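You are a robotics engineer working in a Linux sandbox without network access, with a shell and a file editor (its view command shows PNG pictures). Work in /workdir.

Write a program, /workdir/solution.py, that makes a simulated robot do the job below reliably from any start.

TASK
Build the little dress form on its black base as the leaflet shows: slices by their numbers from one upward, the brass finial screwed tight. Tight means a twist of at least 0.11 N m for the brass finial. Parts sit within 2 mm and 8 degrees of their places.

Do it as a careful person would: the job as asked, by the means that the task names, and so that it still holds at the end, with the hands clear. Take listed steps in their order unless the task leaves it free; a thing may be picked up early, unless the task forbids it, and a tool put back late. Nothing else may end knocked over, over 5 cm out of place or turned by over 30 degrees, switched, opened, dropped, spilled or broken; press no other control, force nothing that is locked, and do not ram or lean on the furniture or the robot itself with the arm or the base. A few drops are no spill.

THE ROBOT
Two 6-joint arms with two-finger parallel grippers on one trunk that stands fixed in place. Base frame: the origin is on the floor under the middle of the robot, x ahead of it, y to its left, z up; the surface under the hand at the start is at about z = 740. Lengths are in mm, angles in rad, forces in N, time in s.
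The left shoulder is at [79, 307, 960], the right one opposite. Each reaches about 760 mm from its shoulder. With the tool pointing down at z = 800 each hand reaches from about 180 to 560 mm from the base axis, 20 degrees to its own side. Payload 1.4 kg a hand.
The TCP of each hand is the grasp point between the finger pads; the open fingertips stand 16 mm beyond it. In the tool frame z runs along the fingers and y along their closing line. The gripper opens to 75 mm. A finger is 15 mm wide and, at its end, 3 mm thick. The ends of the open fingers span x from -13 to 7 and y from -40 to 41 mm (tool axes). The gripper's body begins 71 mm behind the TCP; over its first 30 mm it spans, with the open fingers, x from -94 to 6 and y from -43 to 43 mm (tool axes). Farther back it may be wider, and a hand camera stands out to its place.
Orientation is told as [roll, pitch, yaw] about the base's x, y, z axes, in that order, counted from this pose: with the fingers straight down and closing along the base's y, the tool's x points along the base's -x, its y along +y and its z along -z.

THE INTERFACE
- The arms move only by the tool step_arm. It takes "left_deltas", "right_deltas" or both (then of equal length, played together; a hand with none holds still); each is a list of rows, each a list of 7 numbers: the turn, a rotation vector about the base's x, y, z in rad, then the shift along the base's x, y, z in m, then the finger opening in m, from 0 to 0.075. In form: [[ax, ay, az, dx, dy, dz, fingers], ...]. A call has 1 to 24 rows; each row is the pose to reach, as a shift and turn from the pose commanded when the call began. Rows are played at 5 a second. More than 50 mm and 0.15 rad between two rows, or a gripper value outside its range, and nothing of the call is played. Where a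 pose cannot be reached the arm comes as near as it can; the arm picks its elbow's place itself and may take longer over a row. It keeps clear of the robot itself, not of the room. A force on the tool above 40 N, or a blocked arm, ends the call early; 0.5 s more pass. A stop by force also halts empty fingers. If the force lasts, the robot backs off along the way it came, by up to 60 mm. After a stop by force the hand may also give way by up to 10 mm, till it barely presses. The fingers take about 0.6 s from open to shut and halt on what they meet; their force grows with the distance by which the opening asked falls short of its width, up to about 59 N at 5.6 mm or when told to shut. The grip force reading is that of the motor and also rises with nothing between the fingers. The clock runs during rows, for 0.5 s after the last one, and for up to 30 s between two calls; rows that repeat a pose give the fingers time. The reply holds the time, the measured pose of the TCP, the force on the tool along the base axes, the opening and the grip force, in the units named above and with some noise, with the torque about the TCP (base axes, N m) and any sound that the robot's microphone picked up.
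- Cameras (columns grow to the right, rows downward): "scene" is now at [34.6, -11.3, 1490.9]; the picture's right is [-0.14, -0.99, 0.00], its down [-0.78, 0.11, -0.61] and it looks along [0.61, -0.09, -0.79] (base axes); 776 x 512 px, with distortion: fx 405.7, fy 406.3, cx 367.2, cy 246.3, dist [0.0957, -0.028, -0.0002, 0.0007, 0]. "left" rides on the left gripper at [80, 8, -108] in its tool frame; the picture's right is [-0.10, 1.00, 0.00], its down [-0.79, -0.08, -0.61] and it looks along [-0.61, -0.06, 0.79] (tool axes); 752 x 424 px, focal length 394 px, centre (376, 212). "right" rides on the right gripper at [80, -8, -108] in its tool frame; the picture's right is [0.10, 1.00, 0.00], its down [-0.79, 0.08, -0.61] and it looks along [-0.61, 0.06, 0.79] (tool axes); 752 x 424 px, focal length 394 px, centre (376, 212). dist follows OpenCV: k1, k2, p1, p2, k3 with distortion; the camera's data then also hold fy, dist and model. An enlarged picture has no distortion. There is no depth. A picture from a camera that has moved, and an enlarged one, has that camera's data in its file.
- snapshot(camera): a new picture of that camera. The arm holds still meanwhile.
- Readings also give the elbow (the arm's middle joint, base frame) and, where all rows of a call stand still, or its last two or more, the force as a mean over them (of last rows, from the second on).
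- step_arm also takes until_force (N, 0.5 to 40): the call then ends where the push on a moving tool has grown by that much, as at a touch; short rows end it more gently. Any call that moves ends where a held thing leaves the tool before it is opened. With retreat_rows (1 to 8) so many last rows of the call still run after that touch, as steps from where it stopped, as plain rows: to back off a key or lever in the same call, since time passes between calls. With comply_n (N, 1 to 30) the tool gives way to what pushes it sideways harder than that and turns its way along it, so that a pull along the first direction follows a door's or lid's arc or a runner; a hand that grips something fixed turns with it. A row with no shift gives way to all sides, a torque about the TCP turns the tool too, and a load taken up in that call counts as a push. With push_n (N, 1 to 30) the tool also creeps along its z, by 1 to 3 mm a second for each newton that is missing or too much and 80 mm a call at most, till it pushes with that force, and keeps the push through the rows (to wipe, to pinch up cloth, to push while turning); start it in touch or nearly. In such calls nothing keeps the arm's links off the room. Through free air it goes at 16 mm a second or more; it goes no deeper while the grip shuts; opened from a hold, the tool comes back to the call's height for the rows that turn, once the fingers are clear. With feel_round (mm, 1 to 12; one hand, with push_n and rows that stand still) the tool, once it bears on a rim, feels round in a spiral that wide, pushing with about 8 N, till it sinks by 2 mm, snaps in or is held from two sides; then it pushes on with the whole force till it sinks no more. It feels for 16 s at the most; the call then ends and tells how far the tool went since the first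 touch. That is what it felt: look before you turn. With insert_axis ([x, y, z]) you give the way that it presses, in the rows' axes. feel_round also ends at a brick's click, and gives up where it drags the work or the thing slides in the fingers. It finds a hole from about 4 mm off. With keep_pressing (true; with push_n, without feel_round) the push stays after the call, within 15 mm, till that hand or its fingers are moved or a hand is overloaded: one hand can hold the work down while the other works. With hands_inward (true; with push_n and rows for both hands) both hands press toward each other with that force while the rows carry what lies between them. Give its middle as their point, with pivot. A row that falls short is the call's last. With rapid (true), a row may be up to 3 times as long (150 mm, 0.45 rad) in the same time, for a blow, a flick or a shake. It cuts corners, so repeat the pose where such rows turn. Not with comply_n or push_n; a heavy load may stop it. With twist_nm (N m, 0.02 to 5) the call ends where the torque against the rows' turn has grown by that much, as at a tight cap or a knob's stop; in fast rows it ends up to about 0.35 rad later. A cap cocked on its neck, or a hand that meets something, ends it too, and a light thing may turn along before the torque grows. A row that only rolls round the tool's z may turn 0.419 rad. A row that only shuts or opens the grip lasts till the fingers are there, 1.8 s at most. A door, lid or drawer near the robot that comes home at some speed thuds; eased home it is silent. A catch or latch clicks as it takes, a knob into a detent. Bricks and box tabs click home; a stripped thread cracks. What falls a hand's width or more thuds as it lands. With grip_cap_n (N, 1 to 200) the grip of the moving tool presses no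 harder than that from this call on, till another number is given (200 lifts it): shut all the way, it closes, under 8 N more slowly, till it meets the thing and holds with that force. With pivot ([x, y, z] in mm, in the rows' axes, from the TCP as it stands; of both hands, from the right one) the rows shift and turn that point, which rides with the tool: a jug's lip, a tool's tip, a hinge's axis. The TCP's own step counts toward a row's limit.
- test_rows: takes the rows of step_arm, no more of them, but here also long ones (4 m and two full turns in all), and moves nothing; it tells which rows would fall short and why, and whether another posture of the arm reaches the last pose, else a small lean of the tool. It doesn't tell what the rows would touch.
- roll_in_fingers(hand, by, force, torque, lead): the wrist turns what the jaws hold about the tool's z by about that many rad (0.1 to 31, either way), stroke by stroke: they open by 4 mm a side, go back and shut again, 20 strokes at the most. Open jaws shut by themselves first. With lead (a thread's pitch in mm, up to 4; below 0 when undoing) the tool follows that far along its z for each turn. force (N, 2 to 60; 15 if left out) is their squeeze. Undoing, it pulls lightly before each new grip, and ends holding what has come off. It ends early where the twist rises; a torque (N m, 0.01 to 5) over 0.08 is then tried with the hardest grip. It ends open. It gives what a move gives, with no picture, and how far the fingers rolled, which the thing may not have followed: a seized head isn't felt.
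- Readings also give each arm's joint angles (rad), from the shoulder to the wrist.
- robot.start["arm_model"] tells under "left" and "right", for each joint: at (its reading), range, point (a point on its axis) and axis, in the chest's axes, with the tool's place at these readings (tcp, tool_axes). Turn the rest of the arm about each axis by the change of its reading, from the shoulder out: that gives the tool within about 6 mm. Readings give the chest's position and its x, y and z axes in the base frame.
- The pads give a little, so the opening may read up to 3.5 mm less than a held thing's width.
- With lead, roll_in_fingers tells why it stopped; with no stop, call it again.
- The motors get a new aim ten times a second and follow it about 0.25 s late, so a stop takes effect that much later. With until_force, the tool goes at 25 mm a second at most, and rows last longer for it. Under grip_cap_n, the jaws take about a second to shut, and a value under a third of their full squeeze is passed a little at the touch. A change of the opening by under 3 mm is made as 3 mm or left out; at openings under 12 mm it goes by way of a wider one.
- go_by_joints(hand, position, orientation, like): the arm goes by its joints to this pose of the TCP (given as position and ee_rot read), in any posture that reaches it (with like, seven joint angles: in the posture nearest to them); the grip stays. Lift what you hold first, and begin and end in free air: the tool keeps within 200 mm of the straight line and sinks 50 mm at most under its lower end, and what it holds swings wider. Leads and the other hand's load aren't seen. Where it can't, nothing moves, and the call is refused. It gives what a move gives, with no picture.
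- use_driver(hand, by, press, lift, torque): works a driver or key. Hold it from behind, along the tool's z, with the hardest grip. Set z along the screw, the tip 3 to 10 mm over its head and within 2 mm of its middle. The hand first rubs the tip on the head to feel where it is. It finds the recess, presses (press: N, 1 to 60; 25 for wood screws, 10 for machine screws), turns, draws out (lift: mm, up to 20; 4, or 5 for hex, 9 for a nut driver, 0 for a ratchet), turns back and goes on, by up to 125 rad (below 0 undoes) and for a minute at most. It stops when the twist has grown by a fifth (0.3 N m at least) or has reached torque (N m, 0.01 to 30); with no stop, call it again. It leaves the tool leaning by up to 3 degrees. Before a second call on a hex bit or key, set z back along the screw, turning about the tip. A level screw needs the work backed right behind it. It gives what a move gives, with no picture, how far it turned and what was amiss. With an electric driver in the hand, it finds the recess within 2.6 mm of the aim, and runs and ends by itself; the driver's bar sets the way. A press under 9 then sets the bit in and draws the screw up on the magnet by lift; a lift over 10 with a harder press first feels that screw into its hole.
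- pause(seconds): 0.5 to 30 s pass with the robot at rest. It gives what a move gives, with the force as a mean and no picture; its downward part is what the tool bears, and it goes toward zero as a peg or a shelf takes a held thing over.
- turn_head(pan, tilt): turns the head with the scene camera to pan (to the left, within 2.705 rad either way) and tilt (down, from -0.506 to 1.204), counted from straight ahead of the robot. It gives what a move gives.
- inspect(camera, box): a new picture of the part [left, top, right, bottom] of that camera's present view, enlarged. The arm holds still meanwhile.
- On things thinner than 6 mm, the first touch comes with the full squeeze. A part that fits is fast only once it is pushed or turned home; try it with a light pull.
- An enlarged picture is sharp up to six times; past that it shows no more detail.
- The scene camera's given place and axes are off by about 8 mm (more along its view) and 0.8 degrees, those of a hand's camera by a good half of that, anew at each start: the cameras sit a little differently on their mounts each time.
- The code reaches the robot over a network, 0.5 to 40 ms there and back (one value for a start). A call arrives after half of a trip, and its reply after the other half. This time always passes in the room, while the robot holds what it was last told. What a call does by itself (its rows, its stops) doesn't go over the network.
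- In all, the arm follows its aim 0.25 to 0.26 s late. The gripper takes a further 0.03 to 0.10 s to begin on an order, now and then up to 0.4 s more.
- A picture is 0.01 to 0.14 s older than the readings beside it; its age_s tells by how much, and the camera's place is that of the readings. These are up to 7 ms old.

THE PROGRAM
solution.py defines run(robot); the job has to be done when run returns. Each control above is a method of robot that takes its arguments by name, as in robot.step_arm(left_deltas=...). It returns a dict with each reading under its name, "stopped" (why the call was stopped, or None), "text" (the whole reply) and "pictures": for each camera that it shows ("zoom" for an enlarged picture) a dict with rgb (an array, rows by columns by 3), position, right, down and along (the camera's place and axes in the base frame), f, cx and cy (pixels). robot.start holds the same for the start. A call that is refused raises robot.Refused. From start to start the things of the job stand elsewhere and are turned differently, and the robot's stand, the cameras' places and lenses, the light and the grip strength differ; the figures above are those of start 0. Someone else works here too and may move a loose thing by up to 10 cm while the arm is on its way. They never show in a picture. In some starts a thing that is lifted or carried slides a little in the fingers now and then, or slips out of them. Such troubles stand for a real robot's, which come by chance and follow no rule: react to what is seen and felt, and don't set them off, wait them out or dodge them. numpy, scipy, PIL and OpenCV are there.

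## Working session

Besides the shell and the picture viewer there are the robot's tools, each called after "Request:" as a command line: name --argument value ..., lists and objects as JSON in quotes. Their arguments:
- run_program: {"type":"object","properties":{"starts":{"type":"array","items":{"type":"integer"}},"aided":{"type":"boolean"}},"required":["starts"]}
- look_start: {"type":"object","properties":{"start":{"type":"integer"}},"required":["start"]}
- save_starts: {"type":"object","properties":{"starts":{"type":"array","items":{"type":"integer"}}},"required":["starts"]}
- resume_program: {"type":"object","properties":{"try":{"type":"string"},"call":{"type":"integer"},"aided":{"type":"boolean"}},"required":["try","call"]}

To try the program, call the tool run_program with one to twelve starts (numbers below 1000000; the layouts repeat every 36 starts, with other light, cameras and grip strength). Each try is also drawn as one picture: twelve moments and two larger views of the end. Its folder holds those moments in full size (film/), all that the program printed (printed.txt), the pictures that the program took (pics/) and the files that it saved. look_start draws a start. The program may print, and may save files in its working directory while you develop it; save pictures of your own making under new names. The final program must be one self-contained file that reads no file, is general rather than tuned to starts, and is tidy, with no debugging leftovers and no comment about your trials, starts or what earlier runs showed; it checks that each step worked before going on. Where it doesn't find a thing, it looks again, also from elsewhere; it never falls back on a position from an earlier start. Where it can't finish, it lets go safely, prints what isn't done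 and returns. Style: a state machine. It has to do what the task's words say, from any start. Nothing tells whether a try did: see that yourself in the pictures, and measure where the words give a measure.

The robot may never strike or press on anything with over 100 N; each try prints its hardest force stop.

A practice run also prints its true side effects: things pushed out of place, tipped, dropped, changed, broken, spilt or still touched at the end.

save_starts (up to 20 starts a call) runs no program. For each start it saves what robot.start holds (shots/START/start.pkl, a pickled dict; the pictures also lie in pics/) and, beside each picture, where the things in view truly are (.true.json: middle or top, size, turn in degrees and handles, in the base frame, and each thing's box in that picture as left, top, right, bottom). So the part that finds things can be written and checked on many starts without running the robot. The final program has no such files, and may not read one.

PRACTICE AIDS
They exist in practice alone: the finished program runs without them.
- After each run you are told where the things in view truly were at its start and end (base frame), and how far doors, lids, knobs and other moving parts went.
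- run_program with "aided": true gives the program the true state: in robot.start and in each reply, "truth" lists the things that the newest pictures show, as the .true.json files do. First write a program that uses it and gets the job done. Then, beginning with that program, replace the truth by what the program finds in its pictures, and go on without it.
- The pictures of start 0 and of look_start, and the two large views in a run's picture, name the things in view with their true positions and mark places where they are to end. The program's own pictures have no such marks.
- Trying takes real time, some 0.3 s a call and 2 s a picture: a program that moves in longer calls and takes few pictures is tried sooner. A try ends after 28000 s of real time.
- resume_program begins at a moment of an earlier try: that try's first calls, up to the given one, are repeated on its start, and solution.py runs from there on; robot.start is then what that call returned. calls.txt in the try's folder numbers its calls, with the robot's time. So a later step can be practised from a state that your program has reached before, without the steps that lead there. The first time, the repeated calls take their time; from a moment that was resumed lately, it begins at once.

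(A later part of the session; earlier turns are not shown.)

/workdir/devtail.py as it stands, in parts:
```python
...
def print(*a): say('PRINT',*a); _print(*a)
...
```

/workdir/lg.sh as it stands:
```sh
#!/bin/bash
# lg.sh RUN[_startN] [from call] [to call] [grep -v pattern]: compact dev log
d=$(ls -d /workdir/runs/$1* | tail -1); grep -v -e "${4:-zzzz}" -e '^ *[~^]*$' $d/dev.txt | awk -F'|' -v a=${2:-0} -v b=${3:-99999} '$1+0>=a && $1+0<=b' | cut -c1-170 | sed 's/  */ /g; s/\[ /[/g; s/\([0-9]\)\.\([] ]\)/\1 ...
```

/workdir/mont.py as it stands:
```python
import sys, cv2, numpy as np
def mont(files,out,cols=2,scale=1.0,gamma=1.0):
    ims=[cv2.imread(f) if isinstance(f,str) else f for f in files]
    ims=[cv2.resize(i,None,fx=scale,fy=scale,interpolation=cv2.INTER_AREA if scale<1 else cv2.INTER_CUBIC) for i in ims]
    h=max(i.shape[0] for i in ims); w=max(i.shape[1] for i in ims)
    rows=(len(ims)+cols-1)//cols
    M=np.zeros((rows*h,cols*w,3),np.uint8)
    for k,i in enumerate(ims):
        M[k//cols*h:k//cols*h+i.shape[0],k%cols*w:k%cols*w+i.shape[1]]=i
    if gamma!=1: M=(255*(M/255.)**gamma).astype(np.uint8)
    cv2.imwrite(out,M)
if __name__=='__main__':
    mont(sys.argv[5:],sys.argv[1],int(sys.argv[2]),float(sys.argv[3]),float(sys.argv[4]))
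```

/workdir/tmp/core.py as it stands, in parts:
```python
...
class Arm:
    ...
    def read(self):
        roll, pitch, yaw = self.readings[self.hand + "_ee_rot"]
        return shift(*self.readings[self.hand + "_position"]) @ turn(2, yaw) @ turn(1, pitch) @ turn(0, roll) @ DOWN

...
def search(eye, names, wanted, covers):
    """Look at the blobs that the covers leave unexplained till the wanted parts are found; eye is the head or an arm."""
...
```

View /workdir/tmp/m3.png

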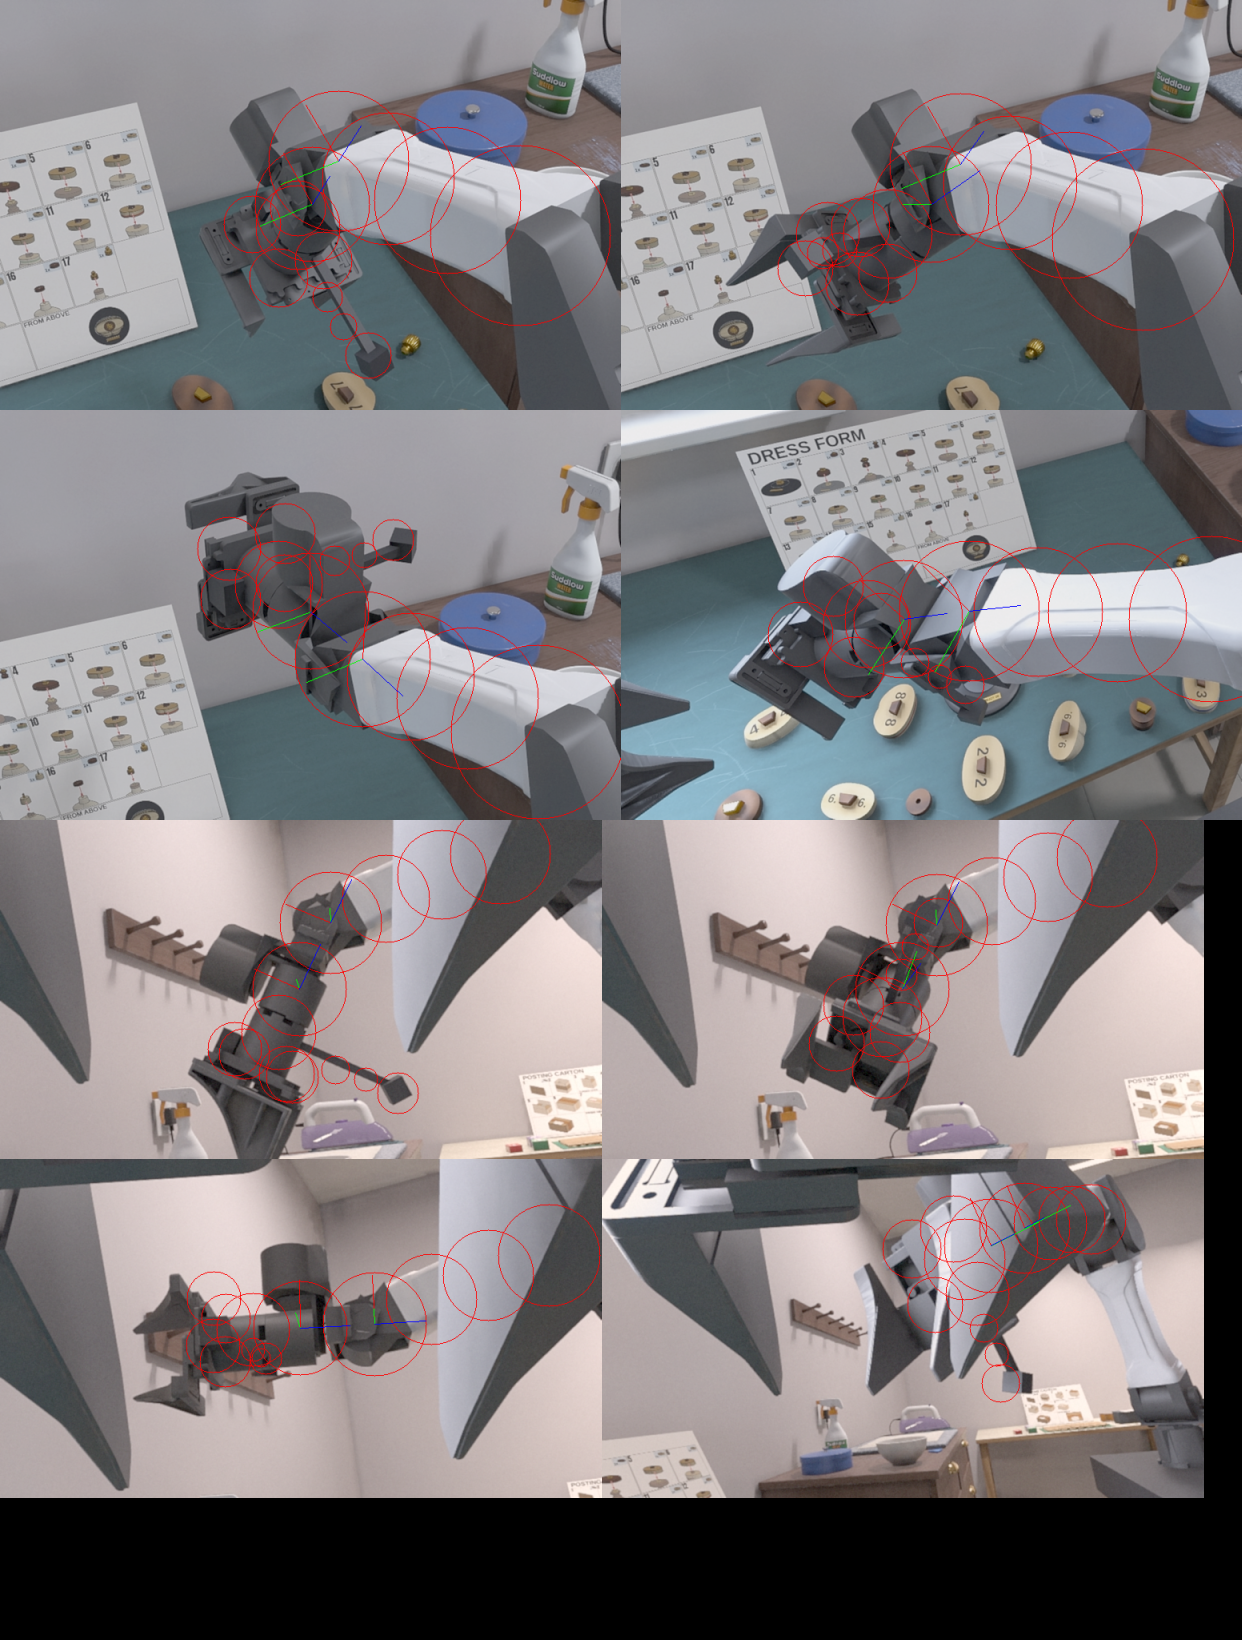

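```bash
cd /workdir && ./lg.sh 031_start10 0 9999 'sight\|measure' | tail -n +7 | head -34; ./lg.sh 031_start9 100 190 'sight\|measure' | head -20
```

```text
41|27|94 == pick foot left [180 34] False 1.7 [262 341]
49|30|106 grip 10.8 12.0 0.84
51|31|107 inhand 74 72 [0.3 0 0.2] [0.4 -0.7 0]
51|31|107 -- put_down foot left [180 34] False 1.7 [300 440]
54|32|116 inhand 80 83 [0.1 0 -0.3] [0.5 0 0.4]
60|33|122 == pick foot left [70 40] True 0.0 [300 443]
70|36|138 grip 20.2 21.5 0.67
72|37|139 inhand 68 69 [-0.5 -0.3 -0.2] [-0.9 -0.4 0.4]
72|37|139 -- carry foot left [70 40] True 0.0 [435 3]
77|39|153 inhand 73 75 [0 0 0.6] [-0.1 -0.3 0.2]
100|50|172 sink 69 57 STUCK 6.0 10.716350473560965
117|58|185 sink 70 56 STUCK 6.0 11.245119806223101
135|66|200 sink 70 57 STUCK 6.0 11.51639866411358
146|72|207 sink 70 57 STUCK 6.0 10.049352463010223
159|78|218 sink 70 56 STUCK 6.0 10.99882280466511
173|84|230 sink 69 58 STUCK 6.0 11.841070141799491
174|84|231 PRINT foot: it does not go onto the peg
174|84|231 -- recover
176|85|232 inhand 74 76 [-0.4 0.2 0.2] [-0.1 -0.3 -0.1]
176|85|232 -- carry foot left [69 41] True 0.0 [435 3]
179|87|235 inhand 74 74 [0.3 -0.1 0] [0 0.1 0.1]
200|99|249 released 77 [0.3 0.1 -0.5] [-1.7 0.4 1.1] foot[445 10 773] y-91 t0
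200|99|249 == pick stem right [-70 40] False 0.1 [401 -369]
209|102|263 grip 20.2 21.5 0.71
211|103|264 inhand 64 64 [0 -0.1 0] [-0.4 0 -0.1]
211|103|264 -- put_down stem right [-70 40] False 0.1 [390 -370]
213|104|266 inhand 59 58 [0 0 0.1] [0 0 0]
221|105|280 == pick stem right [70 40] True 0.0 [388 -370]
230|108|294 grip 20.2 21.5 0.77
232|109|295 inhand 70 70 [-0.2 0.1 0.2] [-0.2 -0.1 -0.1]
232|109|295 -- carry stem right [69 40] True 0.0 [435 3]
234|109|299 -- recover
236|109|302 -- survey
244|114|309 search head sr:52[527 859]
113|55|173 sink 67 56 STUCK -3 1.6960493430543693
116|56|175 released 70 [-0.5 0.2 -0.8] [-2.3 -1.9 1.6] foot[445 -190 773] y-90 t0
116|56|175 == pick stem left [70 46] True 0.4 [294 -184]
126|59|189 grip 20.2 21.5 0.79
128|60|190 inhand 71 71 [0 -0.1 0.1] [-1.2 -0.1 0.1]
128|60|190 -- carry stem left [69 46] True 0.0 [434 -193]
131|62|195 inhand 75 75 [-0.1 0.1 0.2] [-0.1 -0.1 0]
157|75|216 sink 72 66 STUCK -1 2.6641217565457964
163|78|220 released 78 [-0.2 -0.1 0.2] [-1.7 -1.4 -0.1] stem[445 -191 799] y-89 t0
165|78|229 == pick hem right [70 40] True 0.0 [526 -325]
175|81|240 grip 20.2 21.5 0.78
177|82|242 inhand 57 78 [1.7 -0.9 -0.1] [1.1 -0.2 -0.7]
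177|82|242 -- carry hem right [70 38] True 0.0 [434 -193]
179|82|244 -- recover
181|82|247 -- survey
187|85|255 search head hm:85[530 -326]
187|85|255 == pick hem right [70 40] True 0.0 [528 -324]
```

```bash
cd /workdir && ./lg.sh 031_start10 72 120 'inhand' | head -24;  ./lg.sh 031_start10 176 200 'inhand' | head; ./lg.sh 031_start10 240 400 | grep -v "^.*--" | head -12; python3 show.py 031_start10 46 47 49 50 c=2 s=.7
```

```text
72|37|139 -- carry foot left [70 40] True 0.0 [435 3]
76|38|153 sight 38 r stack [0.1 0 0.3] [-2.9 1.7 -3.7]
78|40|153 sight 78 l stack [0.2 -0.2 -0.3] [-2.5 0.1 -1.4]
81|42|155 measure 72 70 48 55 [0.2 0.1 0] [-1.6 0.4 24.1] dv [1 -0.4 -0.1]
84|44|157 measure 70 71 50 58 [0.2 0.3 0] [-1.7 0.4 12.1] dv [0.6 -0.9 0.1]
91|46|164 measure 69 68 50 60 [-0.8 0.4 2.2] [-1.1 -0.6 12.6] dv [0.7 -0.9 0.1]
97|48|170 measure 69 67 49 58 [-0.3 0.1 1.4] [-0.6 0.3 12.8] dv [0.7 -0.8 0]
100|50|172 measure 69 57 down [0.4 -0.5 10.7]
100|50|172 sink 69 57 STUCK 6.0 10.716350473560965
104|52|174 measure 69 75 51 57 [0.4 0.1 0.3] [-0.7 1 10.7] dv [0.6 -0.8 0.1]
110|54|180 measure 69 66 50 58 [0.8 -0.3 -0.5] [1.1 0.7 12.3] dv [0.7 -0.4 -0.2]
114|56|183 measure 69 66 50 57 [0.5 0.3 0.2] [0 0.4 12.2] dv [0.7 -0.7 0]
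117|58|185 measure 70 56 down [1.6 -0.2 11.2]
117|58|185 sink 70 56 STUCK 6.0 11.245119806223101
176|85|232 -- carry foot left [69 41] True 0.0 [435 3]
178|86|235 sight 41 r stack [0 -0.5 0.3] [0.2 1.2 0.1]
180|88|235 sight 74 l stack [0.1 0 0.4] [-1.2 1 -1]
183|90|237 measure 72 69 44 57 [-0.1 0.5 0.3] [-3.2 2.1 22.1] dv [0.7 0.6 0]
186|92|238 measure 68 75 49 57 [0.3 0.5 -0.1] [-1.9 1.4 12.5] dv [0.6 0.1 -0.4]
191|94|243 measure 71 64 50 58 [0.3 -0.1 -0.5] [0.3 0.3 13.8] dv [0.6 0.3 -0.6]
194|96|245 measure 68 59 down [0.1 0 6.9]
197|98|246 measure 68 61 down [-0.4 -0.2 0.9]
200|99|249 released 77 [0.3 0.1 -0.5] [-1.7 0.4 1.1] foot[445 10 773] y-91 t0
200|99|249 == pick stem right [-70 40] False 0.1 [401 -369]
244|114|309 search head sr:52[527 859]
249|118|318 search head sr:85[497 407]
256|124|323 search head
260|126|339 search right
263|128|346 search right
268|130|367 search left
272|133|375 search left
273|133|380 PRINT stem: it is nowhere to be seen
281|140|382 search head sr:47[527 859]
286|144|390 search head sr:84[497 407]
293|150|396 search head
297|152|411 search right
```

View /workdir/tmp/m1.png

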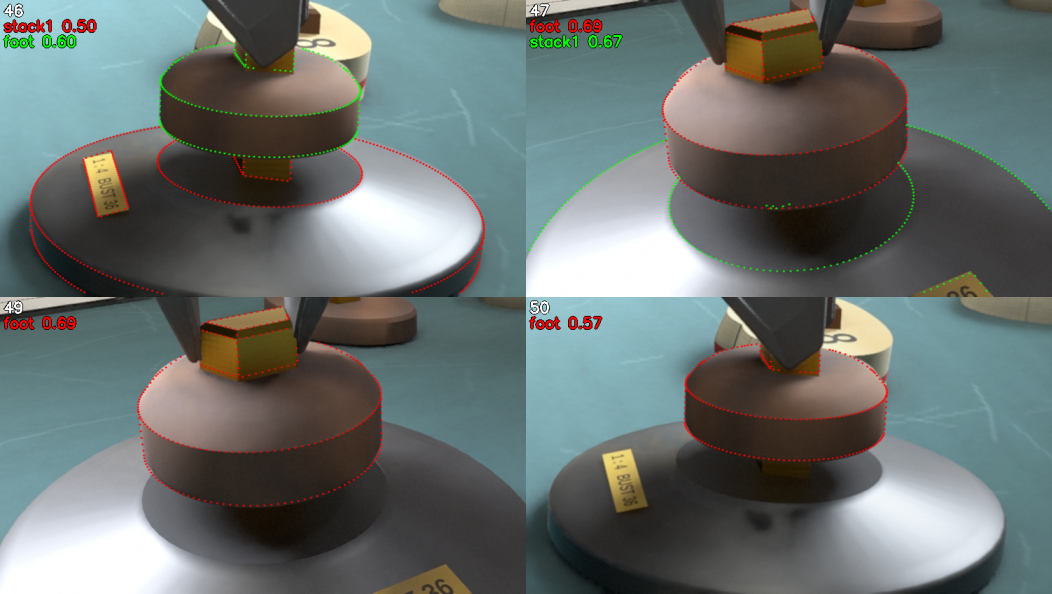

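```bash
cd /workdir && cat > sinks.py <<'E'
import re,sys,glob,numpy as np
for run in sys.argv[1:]:
  for d in sorted(glob.glob(f'/workdir/runs/{run}*/dev.txt')):
    L=open(d).read().split('\n'); name=None; out=[]; last=None; n=0
    for i,l in enumerate(L):
        m=re.search(r'-- carry (.*?) (left|right) \[\s*(\S+)',l)
        if m: name=m[1].replace('slice ','s')+m[2][0].upper()+m[3].rstrip('.'); out.append('|'+name); last=None
        v=[np.array(x.split(),float) for x in re.findall(r'\[([^\]]*)\]',l)] if ' measure' in l and 'yaw' not in l else None
        if v and 'down' not in l: last=v
        elif v and last is not None:
            stuck=i+1<len(L) and 'STUCK' in L[i+1]
            if stuck: out.append('X(%.1f,%.1f,h%.1f,y%.1f)'%(*v[0],last[0][2]))
            elif not out[-1].startswith('|'): out.append('ok(%.1f,%.1f)'%tuple(last[1][:2]))
            last=None
    print(d[14:25],' '.join(out))
E
python3 sinks.py 026 027 031
```

```text
026_start1/ |footL110 |stemL69 |hemR-180 |hemR180 |hemR110 |hemR110 |s1R111 |s2L111 |s3R111 |s4L110 |s5L111 |s6L70 |s7R111 |s8L111
027_start1/ |s8L111 |s9R111 |shoulderL69 |neckL62 |discL46 |finialR-1
031_start10 |footL70 X(0.4,-0.5,h10.7,y1.4) X(1.6,-0.2,h11.2,y0.2) X(4.1,-2.0,h11.5,y1.5) X(-0.8,-0.5,h10.0,y-0.1) X(0.9,0.8,h11.0,y0.2) X(3.2,-2.9,h11.8,y0.5) |footL69 |stemR69
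031_start3/ |footL70 |stemR180 |hemR110 |s1R179 |s2R111 |s3R69 |s4R110 X(1.6,0.8,h8.1,y-0.1) ok(0.2,0.4) |s5R111 |s6R111 |s7R69 |s8R111 |s9R110 |shoulderR111 |neckR107 |discR45 |finialR-2
031_start4/ |footL69 |stemL70 |hemL-0 |s1L111 |s2L111 |s3R110 X(-0.4,0.3,h7.3,y0.1) X(-1.4,-0.4,h8.0,y1.0) X(2.6,3.1,h11.2,y-0.1) X(-0.3,1.4,h7.8,y1.6) ok(0.3,0.7) |s4L110 |s5R180 |s6L111 |s7L110 |s8L-0 |s9L-1
031_start9/ |footL70 |stemL69 |hemR70 |hemR70 |s1R180 |s2R111 |s3R111 |s4R69 X(5.3,1.3,h9.4,y-0.7) ok(-0.1,-0.3) |s5R111 |s6R111 |s7R111 |s8R111 |s9R111 |shoulderR110 |neckR135 |discR30 |finialR-1
```

```bash
cd /workdir && ./lg.sh 031_start3 0 9999 | awk '/-- tighten/{f=1} f' | grep -v "grip\|turn False" | sed 's/neck\[.*//; s/s5:.*nk:/nk:/; s/ fl:.*//; s/^[0-9]*|[0-9]*|//' | head -64 | cut -c1-100
```

```text
1517 -- tighten
1523 measure 77 77 yaw 75 [553 -38.2 1031.9] tw -29 rise 1.08 
1541 measure 68 80 yaw 75 [552.8 -38 1032] tw -30 rise 0.76 
1560 measure 69 78 yaw 75 [553.5 -38.4 1032.2] tw -34 rise 0.52 
1577 TEXT stopped in row 20 (right hand): the torque grew by the amount asked; the commanded pose is
1577 turn True yaw -1 [8.3, 7.6, 4.8] [-0.11, 0.02, 0.13]
1584 measure 68 78 yaw 75 [553.7 -38.2 1031.9] tw -37 rise 0.55 
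1586 measure 69 79 yaw 75 [553.5 -38.2 1032.1] tw -37 rise 0.54 
1592 TEXT stopped in row 9 (right hand): the torque grew by the amount asked; the commanded pose is 
1592 turn True yaw 46 [-2.6, -0.6, 0.8] [0.0, -0.08, 0.09]
1592 posture 50 54 [1.8 5.4] -59.5 nk:47,66,-64
1598 measure 66 79 yaw 75 [552.8 -37.8 1032.4] tw -34 rise 0.55 
1598 posture 46 40 [2.3 2] -35.4 nk:47,62,-33
1598 -- straighten
1600 measure 69 79 yaw 75 [553.2 -38.3 1032] tw -34 rise 0.53 
1600 posture 46 45 [2.4 2] -35.4 nk:47,62,-33
1606 measure 61 61 yaw -9 [552.8 -35.6 1031.4] tw -36 rise 0.84 
1630 measure 64 67 yaw 27 [546.3 -39.8 1031.8] tw 0 rise 0.93 
1633 measure 66 64 yaw 27 [546.9 -40.6 1031.5] tw 0 rise 1.04 
1637 measure 69 78 yaw 75 [547.7 -41.6 1031.9] tw 0 rise 0.70 
1637 posture 44 50 [-4 -2.9] 2.0 nk:41,57,1
1641 measure 58 73 yaw 28 [547.3 -41.2 1031.6] tw 0 rise 0.80 
1648 measure 63 60 yaw 26 [548.9 -38.3 1030.8] tw -1 rise 1.06 
1651 measure 58 75 yaw 26 [547.7 -39 1031.4] tw -1 rise 0.95 
1654 measure 58 69 yaw 26 [546.7 -39.5 1031.9] tw -5 rise 0.56 
1661 measure 66 78 yaw 75 [548.5 -41.8 1031.8] tw -2 rise 0.69 
1661 posture 45 50 [-3 -2.1] -1.0 nk:42,58,-2
1665 measure 59 61 yaw 26 [547 -39.8 1031.4] tw -1 rise 0.89 
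1674 measure 62 60 yaw 28 [547.9 -40.3 1030.9] tw -2 rise 0.98 
1677 measure 63 66 yaw 28 [548.4 -39.7 1031.7] tw -2 rise 0.96 
1681 measure 71 78 yaw 75 [548.5 -40.8 1031.8] tw -2 rise 0.70 
1681 posture 44 51 [-3.1 -1.8] -1.3 nk:42,58,-2
1684 measure 61 73 yaw 26 [547 -39.2 1031.5] tw -2 rise 0.84 
1695 measure 64 54 yaw 28 [548.3 -40.1 1031.6] tw -1 rise 1.28 
1698 measure 60 58 yaw 28 [547.1 -39.2 1031.5] tw -2 rise 1.07 
1700 measure 64 57 yaw 28 [547.7 -39.4 1031.6] tw -2 rise 0.93 
1706 measure 73 75 yaw 75 [548.1 -40 1031.5] tw -2 rise 0.78 
1706 posture 44 47 [-3.7 -1.3] 0.4 nk:42,59,-2
1710 measure 60 69 yaw 27 [547.2 -38.8 1031.5] tw -2 rise 0.84 
1715 measure 68 76 yaw 27 [548 -38.1 1030.9] tw -2 rise 0.78 
1720 measure 75 75 yaw 75 [548.4 -40.5 1031.9] tw -2 rise 0.72 
1720 posture 44 46 [-3.6 -1.4] 0.4 nk:42,59,-3
1723 measure 56 57 yaw 27 [547.2 -39.4 1031.5] tw -2 rise 0.92 
1732 measure 65 74 yaw 27 [548.1 -39.8 1030.9] tw -3 rise 0.78 
1735 measure 68 77 yaw 27 [548.5 -38.9 1031.3] tw -3 rise 0.69 
1739 measure 75 80 yaw 75 [548.4 -40.7 1031.6] tw -2 rise 0.68 
1739 posture 45 49 [-3.4 -1.5] -0.1 nk:42,59,-3
1743 measure 58 67 yaw 27 [547.3 -39.5 1031.5] tw -2 rise 0.64 
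1751 measure 63 66 yaw 27 [548.8 -38.4 1031.3] tw -2 rise 0.91 
1752 measure 67 55 yaw 27 [549.1 -39 1031.2] tw -3 rise 1.26 
1755 measure 62 57 yaw 27 [547.1 -39.4 1031.5] tw -3 rise 1.30 
1763 measure 69 79 yaw 75 [547.1 -41.1 1032.1] tw -3 rise 0.62 
1763 posture 45 41 [-4.2 -1.9] -2.6 nk:41,58,-3
1766 measure 50 82 yaw 26 [544.4 -40.8 1032.3] tw -5 rise -0.10 
1772 measure 62 70 yaw 28 [550.1 -38.8 1031] tw -3 rise 0.76 
1775 measure 57 57 yaw 28 [549.2 -38.7 1031.4] tw -3 rise 1.16 
1778 measure 59 56 yaw 28 [547.9 -38.7 1031.5] tw -3 rise 1.21 
1782 measure 66 65 yaw 75 [548 -39.2 1031.5] tw -2 rise 0.84 
1782 posture 45 43 [-4 -1] -1.1 nk:41,59,-2
1786 measure 54 71 yaw 26 [546.5 -38.4 1031.5] tw -2 rise 0.78 
1792 measure 57 55 yaw 28 [549.9 -39.1 1030.6] tw -2 rise 1.14 
1795 measure 57 60 yaw 28 [549.4 -38.8 1031.2] tw -2 rise 1.22 
1798 measure 58 56 yaw 28 [548.9 -38.4 1031.4] tw -1 rise 1.23 
1805 measure 72 67 yaw 75 [548.8 -39.7 1031.8] tw -1 rise 0.82 
```

```bash
cd /workdir; ls; wc -l src/*.py; cat build.py
```

```text
__pycache__
arm.py
ba.py
build.py
dev.py
devtail.py
exp
fba.py
jlog.py
kerr.py
kfit.py
kin.py
ld.py
lg.sh
mont.py
ov.py
pics
rep.py
runs
shots
show.py
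shp.py
sinks.py
solution.py
src
start0
t1.py
tmp
tplan.py
tr.py
vis.py
  161 src/a_geometry.py
  164 src/b_shapes.py
  168 src/c_view.py
  270 src/d_arm.py
  321 src/e_plan.py
   79 src/f_gauge.py
  206 src/g_survey.py
  111 src/h_wrench.py
  357 src/i_job.py
 1837 total
import sys,glob
# build.py (dev build) | final | core | resume RUN CALL [extra.py]
src=''.join(open(f).read() for f in sorted(glob.glob('/workdir/src/*.py')))
open('/workdir/tmp/core.py','w').write(src)
a=sys.argv[1] if len(sys.argv)>1 else ''
extra=''
if a=='resume':
    f=sorted(glob.glob(f'/workdir/runs/{sys.argv[2]}*/st_{sys.argv[3]}_*.pkl'))[0]; print(f); extra=f'\nRESUME={f!r}; N0={int(sys.argv[3])}\n'+''.join(open(x).read() for x in sys.argv[4:])
elif a.endswith('.py'): extra=open(a).read()
if a=='final': open('/workdir/solution.py','w').write(src.rstrip()+'\n')
elif a!='core': open('/workdir/solution.py','w').write(src+extra+open('/workdir/devtail.py').read())
```

```bash
cd /workdir; cat src/a_geometry.py src/b_shapes.py
```

```text
"""Build the dress form: survey the table, stack the parts in the leaflet's order, screw on the finial.

Lengths are in mm and angles in rad; a pose is a 4 x 4 matrix. A part's own frame has its origin at the
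bottom of its axis, x along its long side and -y towards its front.
"""
import itertools
from dataclasses import dataclass

import cv2
import numpy as np
from scipy import ndimage
from scipy.spatial import ConvexHull
from scipy.spatial.transform import Rotation

TABLE = 740.0
UP = np.array([0.0, 0.0, 1.0])


class Trouble(Exception):
    """A step did not work; the state machine decides what to do about it."""


# ---------------------------------------------------------------- geometry

def turn(axis, angle):
    """Poses that turn about the coordinate axis 0, 1 or 2."""
    angle = np.asarray(angle, float)
    T = np.zeros(angle.shape + (4, 4))
    i, j = (axis + 1) % 3, (axis + 2) % 3
    T[..., axis, axis] = T[..., 3, 3] = 1
    T[..., i, i] = T[..., j, j] = np.cos(angle)
    T[..., j, i] = np.sin(angle)
    T[..., i, j] = -T[..., j, i]
    return T


def shift(x=0.0, y=0.0, z=0.0):
    T = np.zeros(np.broadcast(x, y, z).shape + (4, 4)) + np.eye(4)
    T[..., 0, 3], T[..., 1, 3], T[..., 2, 3] = x, y, z
    return T


def pose(R, p):
    T = np.eye(4)
    T[:3, :3], T[:3, 3] = R, p
    return T


def inv(T):
    return np.linalg.inv(T)


def apply(T, points):
    return np.asarray(points, float) @ T[:3, :3].T + T[:3, 3]


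def norm(v):
    return np.linalg.norm(v, axis=-1)


def unit(v):
    return v / (norm(v)[..., None] + 1e-12)


def wrap(angle):
    return (angle + np.pi) % (2 * np.pi) - np.pi


def nudge(T, x):
    """T turned about its own origin by x[:3] and shifted by x[3:], both in the outer axes."""
    return pose(Rotation.from_rotvec(x[:3]).as_matrix() @ T[:3, :3], T[:3, 3] + x[3:])


def gap(T, origin):
    """The nudge that takes origin to T."""
    return np.r_[Rotation.from_matrix(T[:3, :3] @ origin[:3, :3].T).as_rotvec(), T[:3, 3] - origin[:3, 3]]


def heading(T):
    return np.arctan2(T[1, 0], T[0, 0])


def lean(T):
    return np.arccos(np.clip(T[2, 2], -1, 1))


def standing(x, y, yaw, z=TABLE):
    return shift(x, y, z) @ turn(2, yaw)


def weights(turns, shifts):
    """The information matrix of a pose that is known to these standard deviations."""
    return np.diag(1 / np.square(np.r_[np.broadcast_to(turns, 3), np.broadcast_to(shifts, 3)]))


# ---------------------------------------------------------------- kinematics

SIDE = {"right": 1, "left": -1}
LOW = np.array([-2.583, -1.535, 0.035, -1.535, 0.035, -2.059])
HIGH = np.array([3.019, 2.059, 3.054, 1.535, 3.106, 2.059])
DOWN = np.diag([-1.0, 1.0, -1.0, 1.0])
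WRIST_TO_TCP = np.array([-44.0, 0.0, -166.34])
JOINT_AXES = (2, 1, 1, 1, 0, 2)


def shoulder(hand):
    return np.array([60.0, -300.0 * SIDE[hand], 960.0])


def tool(yaw, pitch):
    """A tool orientation with level jaws; with pitch the fingers point ahead and the camera sinks."""
    return turn(2, yaw) @ turn(1, -np.asarray(pitch)) @ DOWN


def chain(hand, q):
    """The frames of the six joints and of the TCP."""
    s, half = SIDE[hand], np.pi / 2
    angles = (s * q[..., 0], q[..., 1], q[..., 2] - half, q[..., 3] - half, s * (half - q[..., 4]), -s * q[..., 5])
    links = (shoulder(hand), (20, 0, 0), (0, 0, 264), (245, 0, 60), (0, 0, -74), (0, 0, 0))
    frames = []
    for axis, angle, link in zip(JOINT_AXES, angles, links):
        step = turn(axis, angle)
        step[..., :3, 3] = link
        frames.append(frames[-1] @ step if frames else step)
    return frames + [frames[-1] @ shift(*WRIST_TO_TCP) @ DOWN]


def jacobian(hand, frames, point):
    """Turn and shift of a point that rides with the tool, for each joint."""
    s = SIDE[hand]
    axes = np.stack([f[..., :3, a] * sign for f, a, sign in zip(frames, JOINT_AXES, (s, 1, 1, 1, -s, -s))], -2)
    origins = np.stack([f[..., :3, 3] for f in frames[:6]], -2)
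    return np.concatenate([axes, np.cross(axes, point[..., None, :] - origins)], -1).swapaxes(-1, -2)


def joints(hand, T):
    """Joint angles for TCP poses, elbow up; NaN where a pose is out of reach."""
    s, upper, fore = SIDE[hand], 264.0, np.hypot(245, 60)
    W = (T @ DOWN)[..., :3, :3]
    wrist = T[..., :3, 3] - W @ WRIST_TO_TCP - shoulder(hand)
    azimuth = np.arctan2(wrist[..., 1], wrist[..., 0])
    M = turn(2, -azimuth)[..., :3, :3] @ W
    pitch = np.arctan2(M[..., 0, 2], M[..., 2, 2])
    r = norm(wrist[..., :2]) - 20 + 74 * np.sin(pitch)
    z = wrist[..., 2] + 74 * np.cos(pitch)
    d = np.hypot(r, z)
    cosine = np.where(d < upper + fore - 1, (upper ** 2 + d ** 2 - fore ** 2) / (2 * upper * d), np.nan)
    lift = np.arctan2(r, z) - np.arccos(np.clip(cosine, -1, 1))
    slope = np.arctan2(60, 245) - np.arctan2(z - upper * np.cos(lift), r - upper * np.sin(lift))
    return np.stack([s * azimuth, lift, slope - lift + np.pi / 2, pitch - slope + np.pi / 2,
                     np.pi / 2 + s * np.arcsin(np.clip(M[..., 1, 2], -1, 1)),
                     -s * np.arctan2(M[..., 1, 0], M[..., 1, 1])], -1)


def slack(q):
    """How far joint angles are from the ends of their ranges and from a stretched elbow."""
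    low = np.maximum(LOW, [-9, -9, 0.42, -9, 0.2, -9])
    high = np.minimum(HIGH, [9, 9, 9, 9, 2.94, 9])
    return np.nan_to_num(np.minimum(q - low, high - q).min(-1), nan=-9.0)


# ---------------------------------------------------------------- shapes of the parts and the fingers

SLICES = tuple(f"slice {n}" for n in range(1, 10))
ORDER = ("base", "foot", "stem", "hem") + SLICES + ("shoulder", "neck", "disc", "finial")
HEIGHT = dict(zip(ORDER, (19.0, 18.0, 34.0, 14.0) + (18.0,) * 11 + (8.3, 26.3)))
SEAT = dict(zip(ORDER, np.cumsum([0.0] + [HEIGHT[name] for name in ORDER[:-1]])))
PEG_HEIGHT = dict(zip(ORDER, (11.0, 10.0, 10.0) + (9.0,) * 11 + (16.0, 7.7, 0.0)))  # what stands above a part's top
KEYED = ORDER[:-3]  # the parts that carry a keyed peg
ROUND = ORDER[-2:]  # the parts that fit at any turn
LYING = shift(z=10.9) @ turn(1, np.pi / 2) @ shift(z=-9.0)  # the finial on its side, knob towards +x
BANDS = {"slice 3": 8.0, "slice 5": 9.6, "slice 8": 5.7}

# Sections of the torso, from the bottom of slice 1 to the top of slice 9: half length, back, front, bust.
TORSO = np.array([
    [43.05, 27.90, 26.12, 0.00], [43.54, 29.45, 26.61, 0.00], [43.28, 30.46, 26.61, 0.00],
    [40.45, 28.32, 25.80, 0.00], [33.38, 21.71, 22.42, 0.00], [31.82, 19.96, 21.43, 0.00],
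    [34.93, 21.57, 23.30, 0.13], [37.92, 22.79, 27.16, 4.65], [39.83, 24.08, 25.58, 3.04],
    [43.39, 21.48, 18.82, 0.11]])
BULGE = np.array([
    [0.10, 0.00, 0.00, 0.00], [-0.03, -0.05, 0.00, 0.00], [0.10, -0.10, 0.28, 0.00],
    [0.52, 0.51, 0.34, 0.00], [-0.75, 0.03, -0.04, 0.00], [-0.25, 0.00, 0.00, 0.00],
    [-0.03, 0.12, -0.22, -0.07], [-0.05, -0.09, 0.14, 0.23], [0.77, 0.71, 0.41, -0.63]])
SHOULDER = np.array([
    [3.0, 43.06, 20.47, 17.79], [7.5, 41.59, 18.90, 15.86], [13.0, 31.33, 16.93, 14.72], [18.0, 16.94, 15.10, 14.08]])
HEM = ((0, 1.5), (0.2, 0.75), (0.75, 0.2), (1.5, 0), (12, 0), (13, 0.27), (13.73, 1), (14, 2))  # height, inset
# Turned parts, each as convex pieces of (radius, height).
TURNED = {
    "base": [[(61.5, 0.0), (61.95, 7.6), (59.0, 9.0), (28.0, 18.6)]],
    "foot": [[(26.9, 0.0), (27.05, 11.0), (24.5, 14.0), (21.5, 16.2), (17.5, 17.7), (12.0, 18.05)]],
    "stem": [[(17.45, 0.0), (17.5, 12.0), (12.9, 16.0)], [(12.9, 16.0), (12.2, 21.0), (12.15, 27.0)],
             [(12.15, 27.0), (19.0, 31.0), (19.05, 34.1)]],
    "neck": [[(15.86, 0.0), (14.07, 18.0)], [(2.98, 18.0), (2.98, 32.5), (2.04, 34.0)]],
    "disc": [[(16.0, 0.0), (16.0, 8.26)]],
    "finial": [[(9.9, 0.0), (10.9, 1.0), (10.9, 13.1), (8.7, 15.6)], [(3.3, 15.0), (3.3, 18.0)],
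               [(3.3, 17.5), (6.3, 20.4), (6.2, 23.35), (2.8, 26.3)]]}


def oval(z, half, back, front, bust=0.0, power=2.3, count=72):
    angle = np.arange(count) * 2 * np.pi / count
    c, s = np.cos(angle), np.sin(angle)
    x, y = half * np.sign(c) * abs(c) ** (2 / power), np.sign(s) * abs(s) ** (2 / power)
    y = y * np.where(s > 0, back, front + bust * np.exp(-((abs(x) - 14.7) / 14.2) ** 2))
    return np.c_[x, y, np.full(count, z)]


def circle(radius, z):
    return oval(z, radius, radius, radius, power=2, count=int(np.clip(2 * radius + 12, 16, 96)))


def trapezoid(z, inset=0.0):
    front, back, depth = 7.02 - 0.69 * inset, 11.51 - 1.44 * inset, 6.0 - inset
    return np.array([[front, -depth, z], [back, depth, z], [-back, depth, z], [-front, -depth, z]])


def section(name, z):
    n, t = SLICES.index(name), z / HEIGHT[name]
    return oval(z, *(TORSO[n] * (1 - t) + TORSO[n + 1] * t + BULGE[n] * 4 * t * (1 - t)))


def solids(name):
    """A part as a list of convex pieces, each a stack of rings."""
    top, rise = HEIGHT[name], PEG_HEIGHT[name]
    if name in SLICES:
        pieces = [[section(name, z) for z in np.linspace(0, top, 4)]]
    elif name == "shoulder":
        pieces = [[oval(0, *TORSO[9])] + [oval(*row) for row in SHOULDER]]
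    elif name == "hem":
        pieces = [[oval(z, 45 - inset, 29 - inset, 29 - inset, power=2) for z, inset in HEM]]
    else:
        pieces = [[circle(piece[0][0], z) * [r / piece[0][0], r / piece[0][0], 1] for r, z in piece]
                  for piece in TURNED[name]]
    if name in KEYED:
        pieces.append([trapezoid(top), trapezoid(top + rise - 1.58), trapezoid(top + rise, 1.27)])
    return [np.array(piece) for piece in pieces]


def markings(name):
    """Rings that show on a part's surface, each with the way that it faces."""
    if name in BANDS:
        rings = [section(name, BANDS[name] + edge) for edge in (-1.6, 1.6)]
        return [(ring, unit(np.cross(np.roll(ring, -1, 0) - ring, UP))) for ring in rings]
    label = np.array([[-20.0, -38.5, 16.0], [-20.0, -46.3, 13.5], [20.0, -46.3, 13.5], [20.0, -38.5, 16.0]])
    return {"base": [(label, UP), (circle(28.0, 18.9), UP)], "disc": [(circle(3.35, 8.26), UP)],
            "finial": [(circle(3.25, 0.0), -UP)]}.get(name, [])


def planes(points):
    return np.unique(ConvexHull(points).equations.round(3), axis=0)


def hidden(points, eye, faces, skin):
    """Which points the convex body with these faces, shrunk by skin, hides from the eye."""
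    depth = -(points @ faces[:, :3].T + faces[:, 3] + skin)
    rate = (eye - points) @ faces[:, :3].T
    t = depth / np.where(abs(rate) < 1e-9, 1e-9, rate)
    return np.maximum(np.where(rate < 0, t, 0).max(1), 0) < np.where(rate >= 0, t, 1).min(1)


class Shape:
    """Points along the edges of a body, with the two faces that meet at each of them."""

    def __init__(self, pieces, marks=(), bodies=None, skin=0.4, spacing=1.5, knurled=False):
        self.skin, self.knurled, edges = skin, knurled, []
        for rings in pieces:
            after, up = np.roll(rings, -1, 1), np.broadcast_to(UP, rings[:1].shape)
            walls = unit(np.cross(after[1:] - rings[:-1], rings[1:] - after[:-1]))
            faces = np.concatenate([-up, walls, up])
            edges += [(rings, after, faces[:-1], faces[1:]), (rings[:-1], rings[1:], np.roll(walls, 1, 1), walls)]
        for ring, normal in marks:
            edges.append((ring, np.roll(ring, -1, 0)) + (np.broadcast_to(normal, ring.shape),) * 2)
        start, end, one, other = (np.concatenate([edge[i].reshape(-1, 3) for edge in edges]) for i in range(4))
        counts = np.maximum(1, np.round(norm(end - start) / spacing)).astype(int)
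        edge = np.repeat(np.arange(len(counts)), counts)
        t = (np.concatenate([np.arange(n) for n in counts]) + 0.5) / counts[edge]
        self.points = start[edge] + (end - start)[edge] * t[:, None]
        self.tangent, self.length = unit(end - start)[edge], (norm(end - start) / counts)[edge]
        self.one, self.other = one[edge], other[edge]
        self.sharp = ((one * other).sum(1) < (-1 if knurled else 0.85))[edge] | (edge >= len(start) - sum(len(m[0]) for m in marks))
        self.usable, self.pieces = np.ones(len(edge), bool), [rings.reshape(-1, 3) for rings in pieces]
        self.bodies = [planes(rings[:, ::max(1, rings.shape[1] // 20)].reshape(-1, 3)) for rings in bodies or pieces]
        self.middle = (self.points.min(0) + self.points.max(0)) / 2
        self.radius = norm(self.points - self.middle).max()

    def seen(self, eye):
        """Indices of the points on outlines and creases in sight of the eye; a knurled body shows only its silhouette."""
        ray = eye - self.points
        a, b = (ray * self.one).sum(1), (ray * self.other).sum(1)
        index = np.nonzero(self.usable & ((a * b < 0) | (self.sharp & (a > 0) & (b > 0))))[0]
        for faces in self.bodies:
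            for viewer in (eye, -100 * eye)[:1 + self.knurled]:
                index = index[~hidden(self.points[index], viewer, faces, 0.4 if viewer is eye else 0.2)]
        return index


def fingers(opening):
    """The two fingers in the tool frame."""
    sections = ((-45, -58.6, 7.0, 21.0, 2.65), (-11.5, -28.9, 6.8, 7.1, 0.6), (16, -6.4, 6.0, 2.85, 0.0))
    one = np.array([[[x0, inner, z], [x1, inner, z], [x1, outer, z], [x0, min(outer, inner + 3), z]]
                    for z, x0, x1, outer, inner in sections]) + [0, opening / 2, 0]
    pair = [one, one[:, ::-1] * [1, -1, 1]]
    shape = Shape(pair, bodies=[finger[i:i + 2] for finger in pair for i in (0, 1)], skin=-0.8)
    shape.usable = (abs(shape.tangent[:, 2]) > 0.01) | (shape.points[:, 2] > 15)
    return shape


def stack(count):
    """The upper end of the first count parts put together, with its origin where the next part is to sit."""
    pieces, bodies, marks = [], [], []
    for index in range(max(count - 3, 0), count):
        name, down = ORDER[index], UP * (SEAT[ORDER[count]] - SEAT[ORDER[index]])
        own = [piece - down for piece in solids(name)[:-1 if name in KEYED and index < count - 1 else None]]
        bodies += own
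        marks += [(ring - down, normal) for ring, normal in markings(name)]
        if pieces and ORDER[index - 1] in SLICES:
            own[0] = np.concatenate([pieces.pop(), own[0][1:]])
        pieces += own
    return Shape(pieces, marks, bodies)


SHAPE = {name: Shape(solids(name), markings(name)) for name in ORDER}
OUTLINE = {**SHAPE, "finial": Shape(solids("finial"), knurled=True)}  # the shapes by which parts are searched for
TOP = stack(len(ORDER) - 1)  # what the finial is screwed onto
SOCKET = Shape(solids("neck")[:1], [(trapezoid(0.0, -0.3), -UP)], spacing=0.7)  # the neck from below
```

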